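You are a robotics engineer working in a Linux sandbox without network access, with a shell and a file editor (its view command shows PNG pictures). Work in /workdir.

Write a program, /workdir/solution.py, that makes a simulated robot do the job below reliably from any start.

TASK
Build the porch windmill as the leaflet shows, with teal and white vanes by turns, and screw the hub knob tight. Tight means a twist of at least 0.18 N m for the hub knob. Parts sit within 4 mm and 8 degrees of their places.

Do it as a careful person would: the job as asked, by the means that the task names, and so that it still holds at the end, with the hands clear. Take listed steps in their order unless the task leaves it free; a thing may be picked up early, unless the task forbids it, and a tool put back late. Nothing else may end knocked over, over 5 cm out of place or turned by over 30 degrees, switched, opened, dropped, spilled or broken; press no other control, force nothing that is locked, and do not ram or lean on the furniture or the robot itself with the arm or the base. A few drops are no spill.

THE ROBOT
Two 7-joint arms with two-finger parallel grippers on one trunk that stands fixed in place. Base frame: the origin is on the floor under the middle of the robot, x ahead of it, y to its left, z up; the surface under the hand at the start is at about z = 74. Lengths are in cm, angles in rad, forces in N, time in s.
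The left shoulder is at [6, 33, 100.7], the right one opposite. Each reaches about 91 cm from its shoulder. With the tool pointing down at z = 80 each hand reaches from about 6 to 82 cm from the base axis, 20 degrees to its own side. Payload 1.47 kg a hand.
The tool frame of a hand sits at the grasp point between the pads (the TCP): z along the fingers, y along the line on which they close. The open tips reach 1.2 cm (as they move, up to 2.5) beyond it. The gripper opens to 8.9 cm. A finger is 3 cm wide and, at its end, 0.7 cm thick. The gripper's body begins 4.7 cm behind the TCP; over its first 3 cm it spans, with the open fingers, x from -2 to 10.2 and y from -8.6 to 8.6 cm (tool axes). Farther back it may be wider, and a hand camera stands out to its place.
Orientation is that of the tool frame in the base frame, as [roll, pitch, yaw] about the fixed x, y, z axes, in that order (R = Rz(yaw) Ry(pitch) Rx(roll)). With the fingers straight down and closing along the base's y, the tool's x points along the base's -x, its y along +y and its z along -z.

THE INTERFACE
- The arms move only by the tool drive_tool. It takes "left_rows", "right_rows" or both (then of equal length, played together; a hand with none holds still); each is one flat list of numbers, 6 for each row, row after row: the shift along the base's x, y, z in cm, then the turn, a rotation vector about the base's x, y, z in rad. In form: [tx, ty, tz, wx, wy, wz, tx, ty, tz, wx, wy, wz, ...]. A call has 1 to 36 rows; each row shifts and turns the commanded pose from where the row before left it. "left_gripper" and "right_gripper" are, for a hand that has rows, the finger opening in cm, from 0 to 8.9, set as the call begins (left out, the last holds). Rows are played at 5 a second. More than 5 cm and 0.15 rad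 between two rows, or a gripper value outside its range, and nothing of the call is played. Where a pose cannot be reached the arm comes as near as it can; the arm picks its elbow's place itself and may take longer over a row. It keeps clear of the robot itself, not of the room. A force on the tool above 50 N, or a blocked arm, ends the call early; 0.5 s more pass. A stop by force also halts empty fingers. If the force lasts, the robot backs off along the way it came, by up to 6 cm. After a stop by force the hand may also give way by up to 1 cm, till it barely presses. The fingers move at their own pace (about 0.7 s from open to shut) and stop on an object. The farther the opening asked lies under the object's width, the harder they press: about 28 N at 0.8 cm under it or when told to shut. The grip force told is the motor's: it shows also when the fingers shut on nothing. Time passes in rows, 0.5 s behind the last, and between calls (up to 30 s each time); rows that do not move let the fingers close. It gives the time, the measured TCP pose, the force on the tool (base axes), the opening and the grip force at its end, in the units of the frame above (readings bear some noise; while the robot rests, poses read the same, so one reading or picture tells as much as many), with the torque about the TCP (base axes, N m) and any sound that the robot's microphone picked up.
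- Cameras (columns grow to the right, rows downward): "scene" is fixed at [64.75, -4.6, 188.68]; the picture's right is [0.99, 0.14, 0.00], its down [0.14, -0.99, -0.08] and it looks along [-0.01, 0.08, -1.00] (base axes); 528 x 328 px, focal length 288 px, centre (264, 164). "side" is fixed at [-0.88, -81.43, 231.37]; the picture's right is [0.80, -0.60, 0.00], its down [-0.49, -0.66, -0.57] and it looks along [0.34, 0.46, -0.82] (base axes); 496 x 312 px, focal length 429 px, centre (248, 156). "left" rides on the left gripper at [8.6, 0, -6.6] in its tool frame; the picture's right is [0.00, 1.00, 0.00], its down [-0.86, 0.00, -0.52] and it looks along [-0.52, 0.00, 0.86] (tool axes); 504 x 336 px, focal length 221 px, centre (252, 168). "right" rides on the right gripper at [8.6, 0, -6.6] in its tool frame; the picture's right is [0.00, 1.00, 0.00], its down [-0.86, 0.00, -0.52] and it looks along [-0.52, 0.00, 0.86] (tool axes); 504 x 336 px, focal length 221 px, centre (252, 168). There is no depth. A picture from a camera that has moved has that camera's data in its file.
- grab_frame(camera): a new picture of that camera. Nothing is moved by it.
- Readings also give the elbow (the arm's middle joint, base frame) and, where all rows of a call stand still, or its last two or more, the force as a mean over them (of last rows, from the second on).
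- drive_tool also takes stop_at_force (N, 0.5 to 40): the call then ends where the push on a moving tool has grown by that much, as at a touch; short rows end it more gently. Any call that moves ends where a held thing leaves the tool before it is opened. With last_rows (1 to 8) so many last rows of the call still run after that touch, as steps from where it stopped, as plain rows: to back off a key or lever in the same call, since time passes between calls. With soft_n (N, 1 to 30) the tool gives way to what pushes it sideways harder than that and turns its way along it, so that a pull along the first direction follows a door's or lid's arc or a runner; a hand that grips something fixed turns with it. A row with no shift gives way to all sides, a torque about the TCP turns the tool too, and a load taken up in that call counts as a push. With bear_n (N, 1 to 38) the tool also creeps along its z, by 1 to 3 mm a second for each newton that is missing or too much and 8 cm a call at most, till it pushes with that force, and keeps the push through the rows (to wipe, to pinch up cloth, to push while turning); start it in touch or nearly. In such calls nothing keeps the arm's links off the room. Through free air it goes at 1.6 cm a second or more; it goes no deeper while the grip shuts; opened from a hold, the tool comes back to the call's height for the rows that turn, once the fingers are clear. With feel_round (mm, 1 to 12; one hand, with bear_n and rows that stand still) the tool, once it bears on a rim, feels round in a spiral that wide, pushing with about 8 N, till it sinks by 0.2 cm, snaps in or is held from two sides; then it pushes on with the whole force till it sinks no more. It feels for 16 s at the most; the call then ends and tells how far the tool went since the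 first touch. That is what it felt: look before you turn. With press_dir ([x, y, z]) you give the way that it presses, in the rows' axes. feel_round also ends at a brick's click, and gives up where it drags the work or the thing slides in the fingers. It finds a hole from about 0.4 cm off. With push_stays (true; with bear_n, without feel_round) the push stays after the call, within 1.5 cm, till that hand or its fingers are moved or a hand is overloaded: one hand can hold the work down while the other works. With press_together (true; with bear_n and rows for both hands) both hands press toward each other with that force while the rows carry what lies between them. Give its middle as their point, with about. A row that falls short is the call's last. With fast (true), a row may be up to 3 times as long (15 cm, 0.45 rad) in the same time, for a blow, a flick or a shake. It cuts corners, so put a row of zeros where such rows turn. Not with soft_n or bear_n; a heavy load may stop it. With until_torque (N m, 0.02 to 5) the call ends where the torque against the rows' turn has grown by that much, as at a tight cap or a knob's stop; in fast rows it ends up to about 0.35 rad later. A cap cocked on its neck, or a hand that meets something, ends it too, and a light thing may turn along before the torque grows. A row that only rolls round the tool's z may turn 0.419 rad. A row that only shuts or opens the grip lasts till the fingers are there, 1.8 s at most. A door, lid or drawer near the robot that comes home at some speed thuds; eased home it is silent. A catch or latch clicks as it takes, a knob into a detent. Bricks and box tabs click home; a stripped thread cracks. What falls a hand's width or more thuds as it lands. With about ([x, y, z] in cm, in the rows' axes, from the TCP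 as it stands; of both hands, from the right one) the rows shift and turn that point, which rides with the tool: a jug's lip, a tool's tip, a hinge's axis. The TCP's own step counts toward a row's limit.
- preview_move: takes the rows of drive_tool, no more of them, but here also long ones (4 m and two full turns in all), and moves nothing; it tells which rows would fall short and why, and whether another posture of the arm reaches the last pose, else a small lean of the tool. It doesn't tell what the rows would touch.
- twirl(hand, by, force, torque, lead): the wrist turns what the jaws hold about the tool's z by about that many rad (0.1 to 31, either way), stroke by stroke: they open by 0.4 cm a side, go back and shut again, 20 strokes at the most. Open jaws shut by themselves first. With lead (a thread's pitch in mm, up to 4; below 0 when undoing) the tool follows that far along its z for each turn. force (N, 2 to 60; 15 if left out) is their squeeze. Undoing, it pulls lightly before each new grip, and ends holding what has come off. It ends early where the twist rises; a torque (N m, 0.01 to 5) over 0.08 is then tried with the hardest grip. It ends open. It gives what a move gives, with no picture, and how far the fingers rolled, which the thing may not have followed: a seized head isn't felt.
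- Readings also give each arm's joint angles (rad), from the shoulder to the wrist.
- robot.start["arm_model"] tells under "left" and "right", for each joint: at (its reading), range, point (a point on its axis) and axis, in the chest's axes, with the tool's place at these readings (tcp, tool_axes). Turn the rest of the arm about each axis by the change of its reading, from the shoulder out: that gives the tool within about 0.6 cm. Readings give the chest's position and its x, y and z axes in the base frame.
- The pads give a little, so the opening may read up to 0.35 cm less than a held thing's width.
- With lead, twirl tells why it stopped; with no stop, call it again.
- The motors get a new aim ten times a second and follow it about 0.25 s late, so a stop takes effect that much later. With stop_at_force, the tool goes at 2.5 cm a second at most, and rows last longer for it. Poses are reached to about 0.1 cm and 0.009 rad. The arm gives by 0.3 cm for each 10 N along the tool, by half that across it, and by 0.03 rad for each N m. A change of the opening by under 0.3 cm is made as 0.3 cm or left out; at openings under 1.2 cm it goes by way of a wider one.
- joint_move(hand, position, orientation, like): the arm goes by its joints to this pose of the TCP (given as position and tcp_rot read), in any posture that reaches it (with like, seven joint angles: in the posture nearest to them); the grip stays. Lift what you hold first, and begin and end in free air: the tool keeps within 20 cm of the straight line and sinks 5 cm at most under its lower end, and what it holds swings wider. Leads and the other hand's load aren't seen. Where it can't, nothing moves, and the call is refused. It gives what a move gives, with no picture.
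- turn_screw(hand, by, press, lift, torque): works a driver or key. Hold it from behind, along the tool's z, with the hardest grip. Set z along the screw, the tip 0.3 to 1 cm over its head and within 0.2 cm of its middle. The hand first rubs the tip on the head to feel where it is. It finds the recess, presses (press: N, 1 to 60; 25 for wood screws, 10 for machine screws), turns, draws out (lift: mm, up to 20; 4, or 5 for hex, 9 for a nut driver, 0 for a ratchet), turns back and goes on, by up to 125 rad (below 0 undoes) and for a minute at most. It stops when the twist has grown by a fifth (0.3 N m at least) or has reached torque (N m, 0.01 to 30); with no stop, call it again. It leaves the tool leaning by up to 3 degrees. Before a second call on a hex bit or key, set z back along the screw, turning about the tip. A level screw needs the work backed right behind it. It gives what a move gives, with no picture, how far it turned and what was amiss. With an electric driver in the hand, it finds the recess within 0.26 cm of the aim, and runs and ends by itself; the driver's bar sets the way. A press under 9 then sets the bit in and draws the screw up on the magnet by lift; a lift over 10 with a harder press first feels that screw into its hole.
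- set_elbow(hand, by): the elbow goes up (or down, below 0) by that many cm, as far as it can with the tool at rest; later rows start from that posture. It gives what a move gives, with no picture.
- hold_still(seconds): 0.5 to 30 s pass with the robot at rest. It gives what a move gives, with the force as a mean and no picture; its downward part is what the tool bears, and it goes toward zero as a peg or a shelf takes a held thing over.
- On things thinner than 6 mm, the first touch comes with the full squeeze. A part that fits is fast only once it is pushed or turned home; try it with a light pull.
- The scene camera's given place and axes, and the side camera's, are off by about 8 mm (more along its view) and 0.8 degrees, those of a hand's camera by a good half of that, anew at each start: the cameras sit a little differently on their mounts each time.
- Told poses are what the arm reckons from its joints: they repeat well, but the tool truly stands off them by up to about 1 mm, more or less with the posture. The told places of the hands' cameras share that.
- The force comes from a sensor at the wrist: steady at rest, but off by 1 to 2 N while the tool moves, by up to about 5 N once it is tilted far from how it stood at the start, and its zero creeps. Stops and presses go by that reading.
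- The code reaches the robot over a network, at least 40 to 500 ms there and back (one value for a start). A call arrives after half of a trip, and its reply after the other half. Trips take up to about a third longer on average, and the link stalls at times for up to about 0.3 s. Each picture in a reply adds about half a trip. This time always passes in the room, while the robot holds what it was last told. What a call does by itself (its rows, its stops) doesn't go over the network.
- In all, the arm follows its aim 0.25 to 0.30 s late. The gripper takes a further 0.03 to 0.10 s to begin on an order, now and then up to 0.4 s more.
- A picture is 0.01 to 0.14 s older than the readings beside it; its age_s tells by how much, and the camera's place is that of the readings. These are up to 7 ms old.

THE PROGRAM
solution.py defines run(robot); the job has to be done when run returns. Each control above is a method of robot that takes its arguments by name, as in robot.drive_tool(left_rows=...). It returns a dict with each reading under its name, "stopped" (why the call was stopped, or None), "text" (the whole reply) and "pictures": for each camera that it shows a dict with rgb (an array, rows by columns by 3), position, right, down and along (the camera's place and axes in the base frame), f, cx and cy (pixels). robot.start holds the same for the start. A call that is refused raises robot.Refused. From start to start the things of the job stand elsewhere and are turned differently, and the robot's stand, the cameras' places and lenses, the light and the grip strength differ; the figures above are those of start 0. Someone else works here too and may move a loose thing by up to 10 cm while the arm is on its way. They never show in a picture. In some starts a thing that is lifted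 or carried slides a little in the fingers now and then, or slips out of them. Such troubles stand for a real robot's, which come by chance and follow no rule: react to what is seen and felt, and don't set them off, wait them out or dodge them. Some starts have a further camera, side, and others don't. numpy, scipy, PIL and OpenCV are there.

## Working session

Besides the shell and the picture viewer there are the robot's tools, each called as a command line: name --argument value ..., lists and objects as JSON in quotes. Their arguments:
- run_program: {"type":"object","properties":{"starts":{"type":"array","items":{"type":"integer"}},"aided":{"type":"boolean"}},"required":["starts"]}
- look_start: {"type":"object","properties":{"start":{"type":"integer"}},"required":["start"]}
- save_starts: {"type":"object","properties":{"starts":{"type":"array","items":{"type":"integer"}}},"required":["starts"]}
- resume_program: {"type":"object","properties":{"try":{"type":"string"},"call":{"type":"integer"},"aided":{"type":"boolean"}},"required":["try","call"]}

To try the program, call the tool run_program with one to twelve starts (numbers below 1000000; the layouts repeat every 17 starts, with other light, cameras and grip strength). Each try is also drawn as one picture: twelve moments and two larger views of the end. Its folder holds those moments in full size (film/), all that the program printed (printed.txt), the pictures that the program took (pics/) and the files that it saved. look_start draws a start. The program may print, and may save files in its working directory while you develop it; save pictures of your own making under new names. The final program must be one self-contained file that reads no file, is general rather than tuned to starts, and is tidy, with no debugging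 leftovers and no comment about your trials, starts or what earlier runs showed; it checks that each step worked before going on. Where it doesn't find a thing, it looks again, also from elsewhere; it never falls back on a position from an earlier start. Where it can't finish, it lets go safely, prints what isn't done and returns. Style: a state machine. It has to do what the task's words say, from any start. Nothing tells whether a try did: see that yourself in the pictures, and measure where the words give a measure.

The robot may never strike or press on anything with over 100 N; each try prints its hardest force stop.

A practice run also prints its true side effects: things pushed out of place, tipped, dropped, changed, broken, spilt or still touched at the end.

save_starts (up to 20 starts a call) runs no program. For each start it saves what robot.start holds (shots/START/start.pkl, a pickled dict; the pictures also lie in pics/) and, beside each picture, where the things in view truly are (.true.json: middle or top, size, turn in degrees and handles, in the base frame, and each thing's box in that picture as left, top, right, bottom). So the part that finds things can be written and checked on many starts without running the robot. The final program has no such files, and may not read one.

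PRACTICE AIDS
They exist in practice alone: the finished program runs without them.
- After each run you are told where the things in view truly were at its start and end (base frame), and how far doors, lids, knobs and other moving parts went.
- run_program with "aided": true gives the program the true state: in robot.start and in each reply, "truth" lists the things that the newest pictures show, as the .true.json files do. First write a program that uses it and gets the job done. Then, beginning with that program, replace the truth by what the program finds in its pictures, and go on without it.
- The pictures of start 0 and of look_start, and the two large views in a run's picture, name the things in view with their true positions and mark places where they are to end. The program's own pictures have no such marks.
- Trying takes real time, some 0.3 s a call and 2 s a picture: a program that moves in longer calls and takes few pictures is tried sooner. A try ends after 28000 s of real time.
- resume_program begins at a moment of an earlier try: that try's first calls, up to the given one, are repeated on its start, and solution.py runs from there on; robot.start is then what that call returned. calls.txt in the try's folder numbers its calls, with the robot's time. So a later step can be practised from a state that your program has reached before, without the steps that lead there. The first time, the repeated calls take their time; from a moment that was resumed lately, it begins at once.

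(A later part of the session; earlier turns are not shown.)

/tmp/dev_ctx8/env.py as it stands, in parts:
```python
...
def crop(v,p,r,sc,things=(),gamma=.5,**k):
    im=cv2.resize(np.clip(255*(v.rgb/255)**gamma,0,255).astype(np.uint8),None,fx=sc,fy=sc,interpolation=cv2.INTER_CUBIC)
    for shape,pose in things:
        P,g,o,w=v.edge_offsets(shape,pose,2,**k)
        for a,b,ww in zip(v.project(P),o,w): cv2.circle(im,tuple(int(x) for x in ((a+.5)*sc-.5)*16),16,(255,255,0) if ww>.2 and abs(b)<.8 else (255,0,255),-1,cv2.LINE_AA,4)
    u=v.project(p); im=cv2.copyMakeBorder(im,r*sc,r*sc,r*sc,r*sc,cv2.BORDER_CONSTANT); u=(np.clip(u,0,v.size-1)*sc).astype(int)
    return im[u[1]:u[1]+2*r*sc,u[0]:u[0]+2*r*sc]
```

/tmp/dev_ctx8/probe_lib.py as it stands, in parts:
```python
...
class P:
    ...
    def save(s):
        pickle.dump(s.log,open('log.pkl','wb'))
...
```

View /workdir/runs/048_start225/film.png

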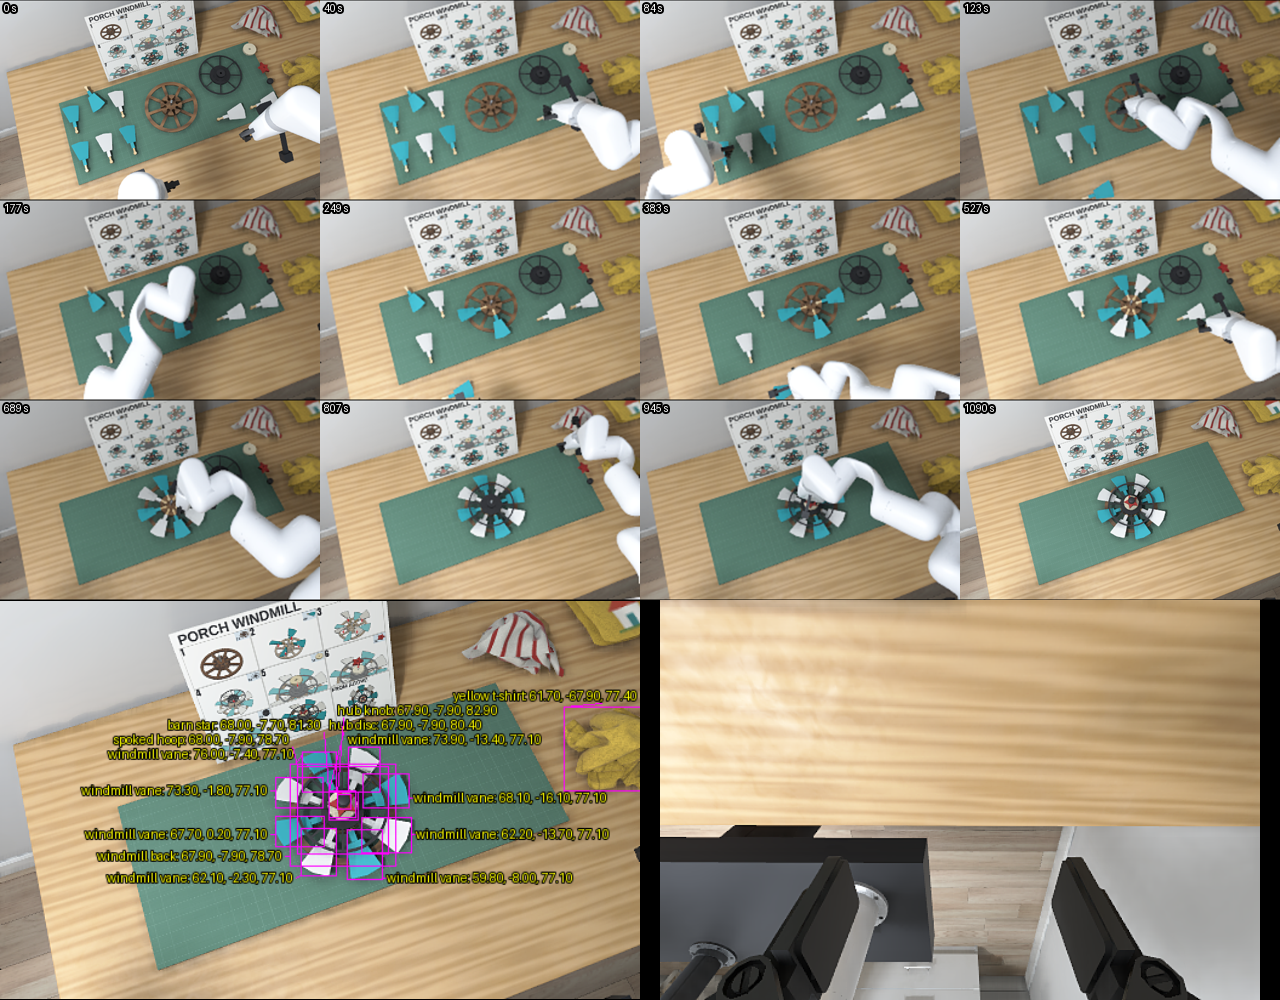

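```bash
cd /workdir && python - <<'E'
from PIL import Image, ImageDraw
import glob
W,H=420,270
sheet=Image.new('RGB',(W*3,H*4))
for i,s in enumerate(range(222,234)):
    f=sorted(glob.glob(f'runs/048_start{s}/film/11_*.png'))[0]
    im=Image.open(f).convert('RGB')
    w,h=im.size
    im=im.crop((int(w*.2),int(h*.2),int(w*.8),int(h*.82))).resize((W,H),Image.LANCZOS)
    ImageDraw.Draw(im).text((4,4),str(s),fill=(255,0,0))
    sheet.paste(im,((i%3)*W,(i//3)*H))
sheet.save('tmp/ends048.png')
E
cmp solution.py runs/048_start222/solution.py && echo same
```

```text
same
```

View /workdir/tmp/ends048.png

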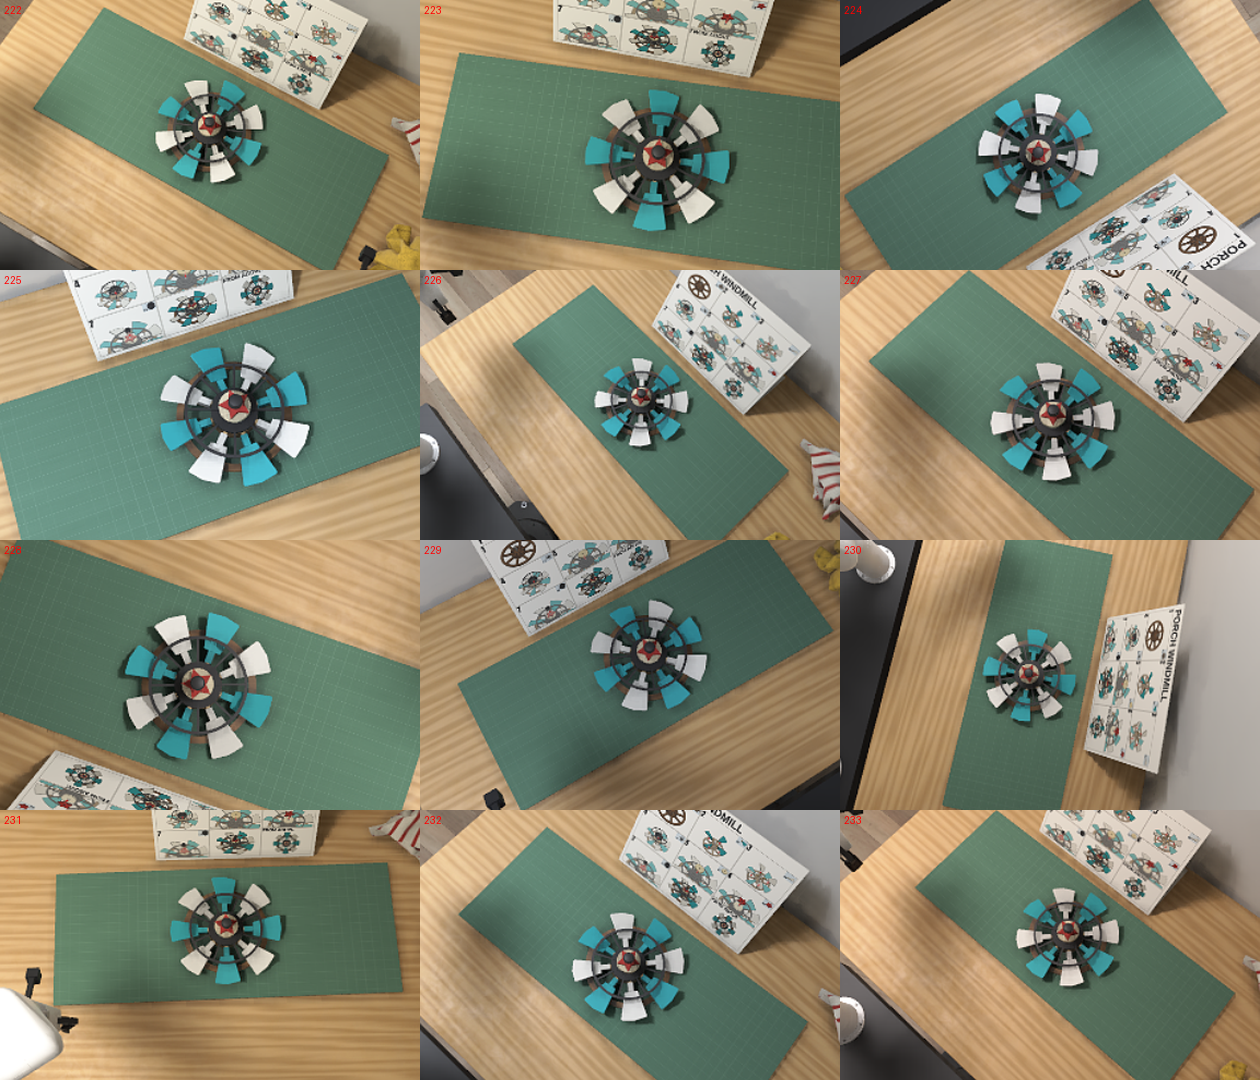

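run_program --starts '[234,235,236,237,238]'

```text
start 234: the program ran to its end; ended at 1107 s after 671 calls; force stops 0; side effects: none; picture: runs/049_start234/film.png
truly, at the start (base frame, cm): windmill back middle [68.4, -7.7, 78.7], turned -90.0 degrees; windmill vane middle [60.4, 12.3, 76.3], turned 0.0 degrees; windmill vane middle [76.4, 12.3, 76.3], turned 0.0 degrees; windmill vane middle [60.5, 22.0, 76.3], turned 0.0 degrees; windmill vane middle [76.5, 22.0, 76.3], turned 0.0 degrees; windmill vane middle [53.4, 38.0, 75.5], turned -2.0 degrees; windmill vane middle [76.5, 31.7, 76.3], turned 0.0 degrees; windmill vane middle [56.3, -29.2, 76.3], turned -90.0 degrees; windmill vane middle [52.8, -42.5, 76.3], turned -34.0 degrees; spoked hoop middle [74.5, -32.7, 76.1], turned -90.0 degrees; hub disc middle [84.0, -52.7, 75.2], turned 71.0 degrees; barn star middle [72.0, -47.5, 75.3], turned -90.0 degrees; hub knob middle [63.4, -48.2, 76.0], turned -2.0 degrees; yellow t-shirt middle [61.7, -67.9, 77.4], its own corners (two of the hem, then the upper outer ends) [[71.4, -64.7, 74.3], [62.2, -64.4, 74.1], [54.8, -60.7, 74.4], [65.1, -77.4, 74.1]], the middle of its top edge [52.2, -72.0, 75.1], 23% lying open; project board middle [68.4, -7.7, 74.4], turned -90.0 degrees
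truly, at the end (base frame, cm): windmill back middle [68.3, -7.7, 78.7], turned -90.0 degrees; windmill vane middle [68.3, 0.4, 77.1], turned 90.0 degrees; windmill vane middle [74.0, -1.9, 77.1], turned 47.0 degrees; windmill vane middle [62.7, -1.9, 77.1], turned 134.0 degrees; windmill vane middle [68.0, -15.8, 77.1], turned -94.0 degrees; windmill vane middle [60.2, -7.8, 77.1], turned -179.0 degrees; windmill vane middle [76.4, -7.5, 77.1], turned 3.0 degrees; windmill vane middle [62.5, -13.4, 77.1], turned -135.0 degrees; windmill vane middle [73.9, -13.6, 77.1], turned -47.0 degrees; spoked hoop middle [68.3, -7.7, 78.7], turned -90.0 degrees; hub disc middle [68.3, -7.7, 80.4], turned 118.0 degrees; barn star middle [68.4, -7.5, 81.3], turned -18.0 degrees; hub knob middle [68.3, -7.7, 82.9], turned 128.0 degrees; yellow t-shirt middle [61.7, -67.9, 77.4], its own corners (two of the hem, then the upper outer ends) [[71.4, -64.7, 74.3], [62.2, -64.4, 74.1], [54.8, -60.7, 74.4], [65.1, -77.4, 74.1]], the middle of its top edge [52.2, -72.0, 75.1], 23% lying open
setback: the left hand did not get to its goal: stopped in row 9 (left hand): the held thing left the tool; the commanded pose is now the measured one
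setback: the right hand did not get to its goal: stopped in row 4 (right hand): the held thing left the tool; the commanded pose is now the measured one
the windmill is built; the knob took 0.34 N m

start 235: the program ran to its end; ended at 792 s after 500 calls; force stops 0; side effects: none; picture: runs/049_start235/film.png
truly, at the start (base frame, cm): windmill back middle [66.6, 6.8, 78.7], turned -90.0 degrees; windmill vane middle [58.7, 26.8, 76.3], turned 0.0 degrees; windmill vane middle [74.7, 26.7, 76.3], turned 0.0 degrees; windmill vane middle [58.7, 36.5, 76.3], turned 0.0 degrees; windmill vane middle [77.7, 35.6, 76.3], turned -10.0 degrees; windmill vane middle [58.7, 46.2, 76.3], turned 0.0 degrees; windmill vane middle [78.5, 48.7, 76.3], turned -9.0 degrees; windmill vane middle [54.5, -14.7, 76.3], turned -90.0 degrees; windmill vane middle [49.6, -28.1, 76.3], turned -20.0 degrees; spoked hoop middle [72.7, -18.3, 76.1], turned -90.0 degrees; hub disc middle [79.8, -34.0, 75.4], turned 104.0 degrees; barn star middle [70.2, -33.0, 75.3], turned -90.0 degrees; hub knob middle [64.5, -36.1, 76.0], turned 23.0 degrees; project board middle [66.6, 6.8, 74.4], turned -90.0 degrees
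truly, at the end (base frame, cm): windmill back middle [66.5, 6.8, 78.7], turned -90.0 degrees; windmill vane middle [74.6, 6.8, 77.1], turned 0.0 degrees; windmill vane middle [72.2, 12.5, 77.1], turned 45.0 degrees; windmill vane middle [72.2, 1.1, 77.1], turned -45.0 degrees; windmill vane middle [66.5, 14.9, 77.1], turned 90.0 degrees; windmill vane middle [66.5, -1.2, 77.1], turned -90.0 degrees; windmill vane middle [58.4, 6.8, 77.1], turned 180.0 degrees; windmill vane middle [60.8, 12.5, 77.1], turned 135.0 degrees; windmill vane middle [60.8, 1.1, 77.1], turned -134.0 degrees; spoked hoop middle [66.5, 6.8, 78.7], turned -90.0 degrees; hub disc middle [66.5, 6.8, 80.4], turned 127.0 degrees; barn star middle [66.8, 6.8, 81.3], turned -89.0 degrees; hub knob middle [66.5, 6.8, 82.9], turned -22.0 degrees; yellow t-shirt middle [61.7, -52.9, 77.4], its own corners (two of the hem, then the upper outer ends) [[71.4, -49.7, 74.3], [62.1, -49.4, 74.1], [54.8, -45.7, 74.4], [65.1, -62.5, 74.1]], the middle of its top edge [52.2, -57.0, 75.1], 23% lying open
the windmill is built; the knob took 0.31 N m

start 236: the program ran to its end; ended at 778 s after 487 calls; force stops 0; side effects: none; picture: runs/049_start236/film.png
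truly, at the start (base frame, cm): windmill back middle [63.0, 7.0, 78.7], turned -90.0 degrees; windmill vane middle [55.0, 27.0, 76.3], turned 0.0 degrees; windmill vane middle [71.0, 27.0, 76.3], turned 0.0 degrees; windmill vane middle [55.0, 36.7, 76.3], turned 0.0 degrees; windmill vane middle [71.0, 36.7, 76.3], turned 0.0 degrees; windmill vane middle [55.0, 46.4, 76.3], turned 0.0 degrees; windmill vane middle [74.9, 52.1, 76.1], turned 76.0 degrees; windmill vane middle [50.5, -18.8, 76.3], turned -25.0 degrees; windmill vane middle [45.6, -33.4, 76.3], turned -15.0 degrees; spoked hoop middle [69.2, -18.0, 76.1], turned -90.0 degrees; hub disc middle [81.4, -35.9, 75.2], turned 60.0 degrees; barn star middle [66.8, -32.8, 75.3], turned -90.0 degrees; hub knob middle [59.0, -31.5, 76.0], turned -90.0 degrees; project board middle [63.0, 7.0, 74.4], turned -90.0 degrees
truly, at the end (base frame, cm): windmill back middle [63.0, 7.1, 78.7], turned -90.0 degrees; windmill vane middle [71.2, 7.1, 77.1], turned 0.0 degrees; windmill vane middle [57.4, 1.3, 77.1], turned -134.0 degrees; windmill vane middle [68.8, 12.9, 77.1], turned 45.0 degrees; windmill vane middle [63.1, 15.2, 77.1], turned 89.0 degrees; windmill vane middle [63.2, -1.0, 77.1], turned -88.0 degrees; windmill vane middle [55.0, 7.2, 77.1], turned 179.0 degrees; windmill vane middle [57.4, 12.8, 77.1], turned 135.0 degrees; windmill vane middle [68.7, 1.3, 77.1], turned -46.0 degrees; spoked hoop middle [63.0, 7.1, 78.7], turned -90.0 degrees; hub disc middle [63.1, 7.1, 80.4], turned 104.0 degrees; barn star middle [63.3, 7.0, 81.3], turned -89.0 degrees; hub knob middle [63.0, 7.1, 82.9], turned 34.0 degrees; yellow t-shirt middle [56.7, -52.9, 77.4], its own corners (two of the hem, then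 the upper outer ends) [[66.4, -49.7, 74.3], [57.1, -49.4, 74.1], [49.8, -45.7, 74.4], [60.1, -62.4, 74.1]], the middle of its top edge [47.2, -57.0, 75.1], 23% lying open
the windmill is built; the knob took 0.29 N m

start 237: the program ran to its end; ended at 706 s after 492 calls; force stops 0; side effects: none; picture: runs/049_start237/film.png
truly, at the start (base frame, cm): windmill back middle [62.7, 2.8, 78.7], turned -90.0 degrees; windmill vane middle [54.6, 22.7, 76.3], turned 0.0 degrees; windmill vane middle [70.6, 22.8, 76.3], turned 0.0 degrees; windmill vane middle [54.5, 32.4, 76.3], turned 0.0 degrees; windmill vane middle [70.5, 32.5, 76.3], turned 0.0 degrees; windmill vane middle [54.5, 42.1, 76.3], turned 0.0 degrees; windmill vane middle [70.5, 42.2, 76.3], turned 0.0 degrees; windmill vane middle [49.3, -22.2, 76.3], turned 2.0 degrees; windmill vane middle [42.9, -34.5, 75.7], turned 121.0 degrees; spoked hoop middle [69.0, -22.2, 76.1], turned -90.0 degrees; hub disc middle [75.5, -41.1, 75.4], turned 42.0 degrees; barn star middle [65.6, -41.4, 75.3], turned -25.0 degrees; hub knob middle [58.8, -35.8, 76.0], turned -90.0 degrees; project board middle [62.7, 2.8, 74.4], turned -90.0 degrees
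truly, at the end (base frame, cm): windmill back middle [62.9, 2.8, 78.7], turned -88.0 degrees; windmill vane middle [63.1, -5.3, 77.1], turned -88.0 degrees; windmill vane middle [57.4, -3.2, 77.1], turned -133.0 degrees; windmill vane middle [68.5, 8.7, 77.1], turned 47.0 degrees; windmill vane middle [62.7, 10.9, 77.1], turned 92.0 degrees; windmill vane middle [71.0, 3.1, 77.1], turned 3.0 degrees; windmill vane middle [54.8, 2.4, 77.1], turned -178.0 degrees; windmill vane middle [68.8, -2.8, 77.1], turned -43.0 degrees; windmill vane middle [56.9, 8.2, 77.1], turned 138.0 degrees; spoked hoop middle [63.0, 2.7, 78.7], turned -88.0 degrees; hub disc middle [63.0, 2.8, 80.4], turned 89.0 degrees; barn star middle [62.7, 2.9, 81.3], turned 57.0 degrees; hub knob middle [62.9, 2.8, 82.9], turned 42.0 degrees; yellow t-shirt middle [56.7, -57.9, 77.4], its own corners (two of the hem, then the upper outer ends) [[66.4, -54.7, 74.3], [57.1, -54.4, 74.1], [49.8, -50.7, 74.4], [60.1, -67.4, 74.1]], the middle of its top edge [47.2, -62.0, 75.1], 23% lying open
the windmill is built; the knob took 0.29 N m

start 238: the program ran to its end; ended at 758 s after 477 calls; force stops 0; side effects: none; picture: runs/049_start238/film.png
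truly, at the start (base frame, cm): windmill back middle [63.5, 2.1, 78.7], turned -90.0 degrees; windmill vane middle [55.6, 22.1, 76.3], turned 0.0 degrees; windmill vane middle [73.3, 20.5, 76.3], turned -31.0 degrees; windmill vane middle [55.7, 31.8, 76.3], turned 0.0 degrees; windmill vane middle [71.7, 31.7, 76.3], turned 0.0 degrees; windmill vane middle [55.7, 41.5, 76.3], turned 0.0 degrees; windmill vane middle [75.9, 44.4, 76.3], turned 12.0 degrees; windmill vane middle [51.3, -19.3, 76.3], turned -90.0 degrees; windmill vane middle [49.2, -39.8, 76.3], turned -65.0 degrees; spoked hoop middle [69.5, -23.0, 76.1], turned -90.0 degrees; hub disc middle [80.0, -37.5, 75.4], turned 176.0 degrees; barn star middle [67.3, -38.9, 75.3], turned 88.0 degrees; hub knob middle [58.1, -39.4, 76.0], turned 28.0 degrees; project board middle [63.5, 2.1, 74.4], turned -90.0 degrees
truly, at the end (base frame, cm): windmill back middle [63.5, 2.0, 78.7], turned -94.0 degrees; windmill vane middle [63.0, -6.1, 77.1], turned -93.0 degrees; windmill vane middle [69.5, 7.4, 77.1], turned 42.0 degrees; windmill vane middle [68.8, -4.1, 77.1], turned -48.0 degrees; windmill vane middle [64.0, 10.1, 77.1], turned 86.0 degrees; windmill vane middle [71.6, 1.5, 77.1], turned -3.0 degrees; windmill vane middle [55.4, 2.4, 77.1], turned 177.0 degrees; windmill vane middle [57.4, -3.5, 77.1], turned -138.0 degrees; windmill vane middle [58.1, 8.1, 77.1], turned 131.0 degrees; spoked hoop middle [63.4, 2.0, 78.7], turned -94.0 degrees; hub disc middle [63.4, 2.0, 80.4], turned -165.0 degrees; barn star middle [63.2, 1.8, 81.3], turned 124.0 degrees; hub knob middle [63.5, 2.0, 82.9], turned 158.0 degrees; yellow t-shirt middle [56.7, -57.9, 77.4], its own corners (two of the hem,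 then the upper outer ends) [[66.4, -54.7, 74.3], [57.1, -54.4, 74.1], [49.8, -50.7, 74.4], [60.1, -67.4, 74.1]], the middle of its top edge [47.2, -62.0, 75.1], 23% lying open
the windmill is built; the knob took 0.30 N m
```

```bash
cd /workdir && sed -n 1,40p solution.py; echo ...; grep -nE '^import|^from|print\(' solution.py; echo ...; grep -niE 'trial|earlier run|debug|todo|layout|start [0-9]|run [0-9]|practice|pickle|imwrite|\.save\(' solution.py; echo ...; sed -n 1985,2020p solution.py
```

```text
"""Build the porch windmill: teal and white vanes by turns, hoop, disc and star, and the hub knob screwed tight.

Everything is found in the pictures of the hands' cameras, by fitting the parts' shapes to edges.
The job is run by the state machine Builder, at the end of this file:

    survey -> select -> inspect -> approach -> grasp -> weigh_up -> hover -> lower -> verify -> select ...
    and for the knob: ... lower -> engage -> run_down -> tighten -> check -> withdraw -> report

search, review, shift, stage, ease, press, recover and give_up deal with parts that are moved, awkward or lost.
Lengths are in cm and angles in rad; a pose is a 4 x 4 matrix, in the base frame unless told otherwise.
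"""

import collections
import functools
import itertools
import math

import cv2
import numpy as np
from scipy.spatial.transform import Rotation

X, Y, Z = np.eye(3)


def unit(v):
    v = np.asarray(v, float)
    return v / (np.linalg.norm(v, axis=-1, keepdims=True) + 1e-12)


def turn(vector):
    """The rotation matrix of a rotation vector."""
    return cv2.Rodrigues(np.asarray(vector, float).reshape(3, 1))[0]


def turn_vector(matrix):
    return Rotation.from_matrix(matrix).as_rotvec()


def frame(rotation=None, origin=(0, 0, 0)):
    pose = np.eye(4)
...
13:import collections
14:import functools
15:import itertools
16:import math
18:import cv2
19:import numpy as np
20:from scipy.spatial.transform import Rotation
1541:                print(f"setback: {setback}")
2015:        print("; ".join(self.doubts) or f"the windmill is built; the knob took {self.twist:.2f} N m")
...
...
        if self.turned:
            self.let_go(1.3)
        self.hand.rise(3.0, step=1.0)
        if self.in_hand():
            return self.stage
        self.hold, self.turned, self.searches = None, 0.0, []
        self.tries += 1
        self.table.update([self.look_down(self.hand.aim[:2, 3], 30)])
        return self.review

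    def give_up(self):
        """Lower a part that is still held till it touches, and let it go there."""
        if self.in_hand():
            self.hand.aim = self.hand.pose
            self.hand.move_to_height(self.table.level, step=0.5, stop_at_force=4)
            self.let_go(1.3)
        return self.withdraw

    def withdraw(self):
        """Put both hands out of the way."""
        for hand in sorted(self.hands, key=lambda hand: hand is not self.hand):
            hand.park()
        return self.report

    def report(self):
        """Tell what is done and what is not."""
        if self.missing:
            self.doubts.append("not fitted: " + ", ".join(kind.name for kind in self.missing))
        if self.twist < TIGHT:
            self.doubts.append("the hub knob is not known to be tight")
        print("; ".join(self.doubts) or f"the windmill is built; the knob took {self.twist:.2f} N m")
        return None


def run(robot):
    Builder(robot).run()
```

```bash
cd /workdir; python - <<'E'
from PIL import Image, ImageDraw
import glob
W,H=420,270
sheet=Image.new('RGB',(W*3,H*2))
for i,s in enumerate(range(234,239)):
    f=sorted(glob.glob(f'runs/049_start{s}/film/11_*.png'))[0]
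    im=Image.open(f).convert('RGB')
    w,h=im.size
    im=im.crop((int(w*.2),int(h*.2),int(w*.8),int(h*.82))).resize((W,H),Image.LANCZOS)
    ImageDraw.Draw(im).text((4,4),str(s),fill=(255,0,0))
    sheet.paste(im,((i%3)*W,(i//3)*H))
sheet.save('tmp/ends049.png')
E
cmp solution.py runs/049_start238/solution.py && cmp solution.py /tmp/final_v3.py && echo same
```

```text
same
```

View /workdir/tmp/ends049.png

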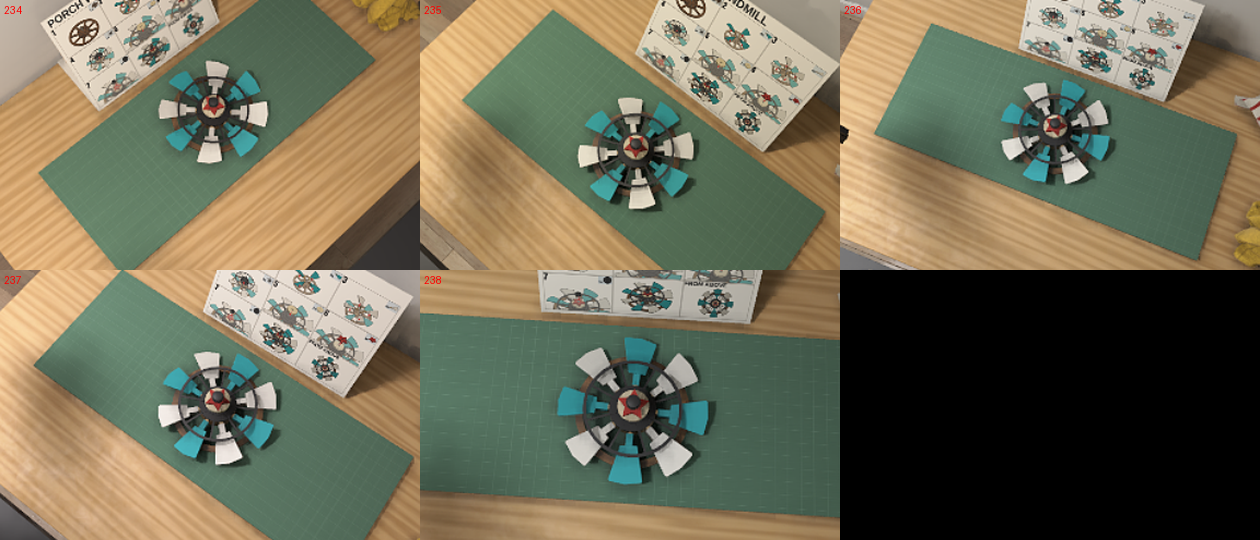

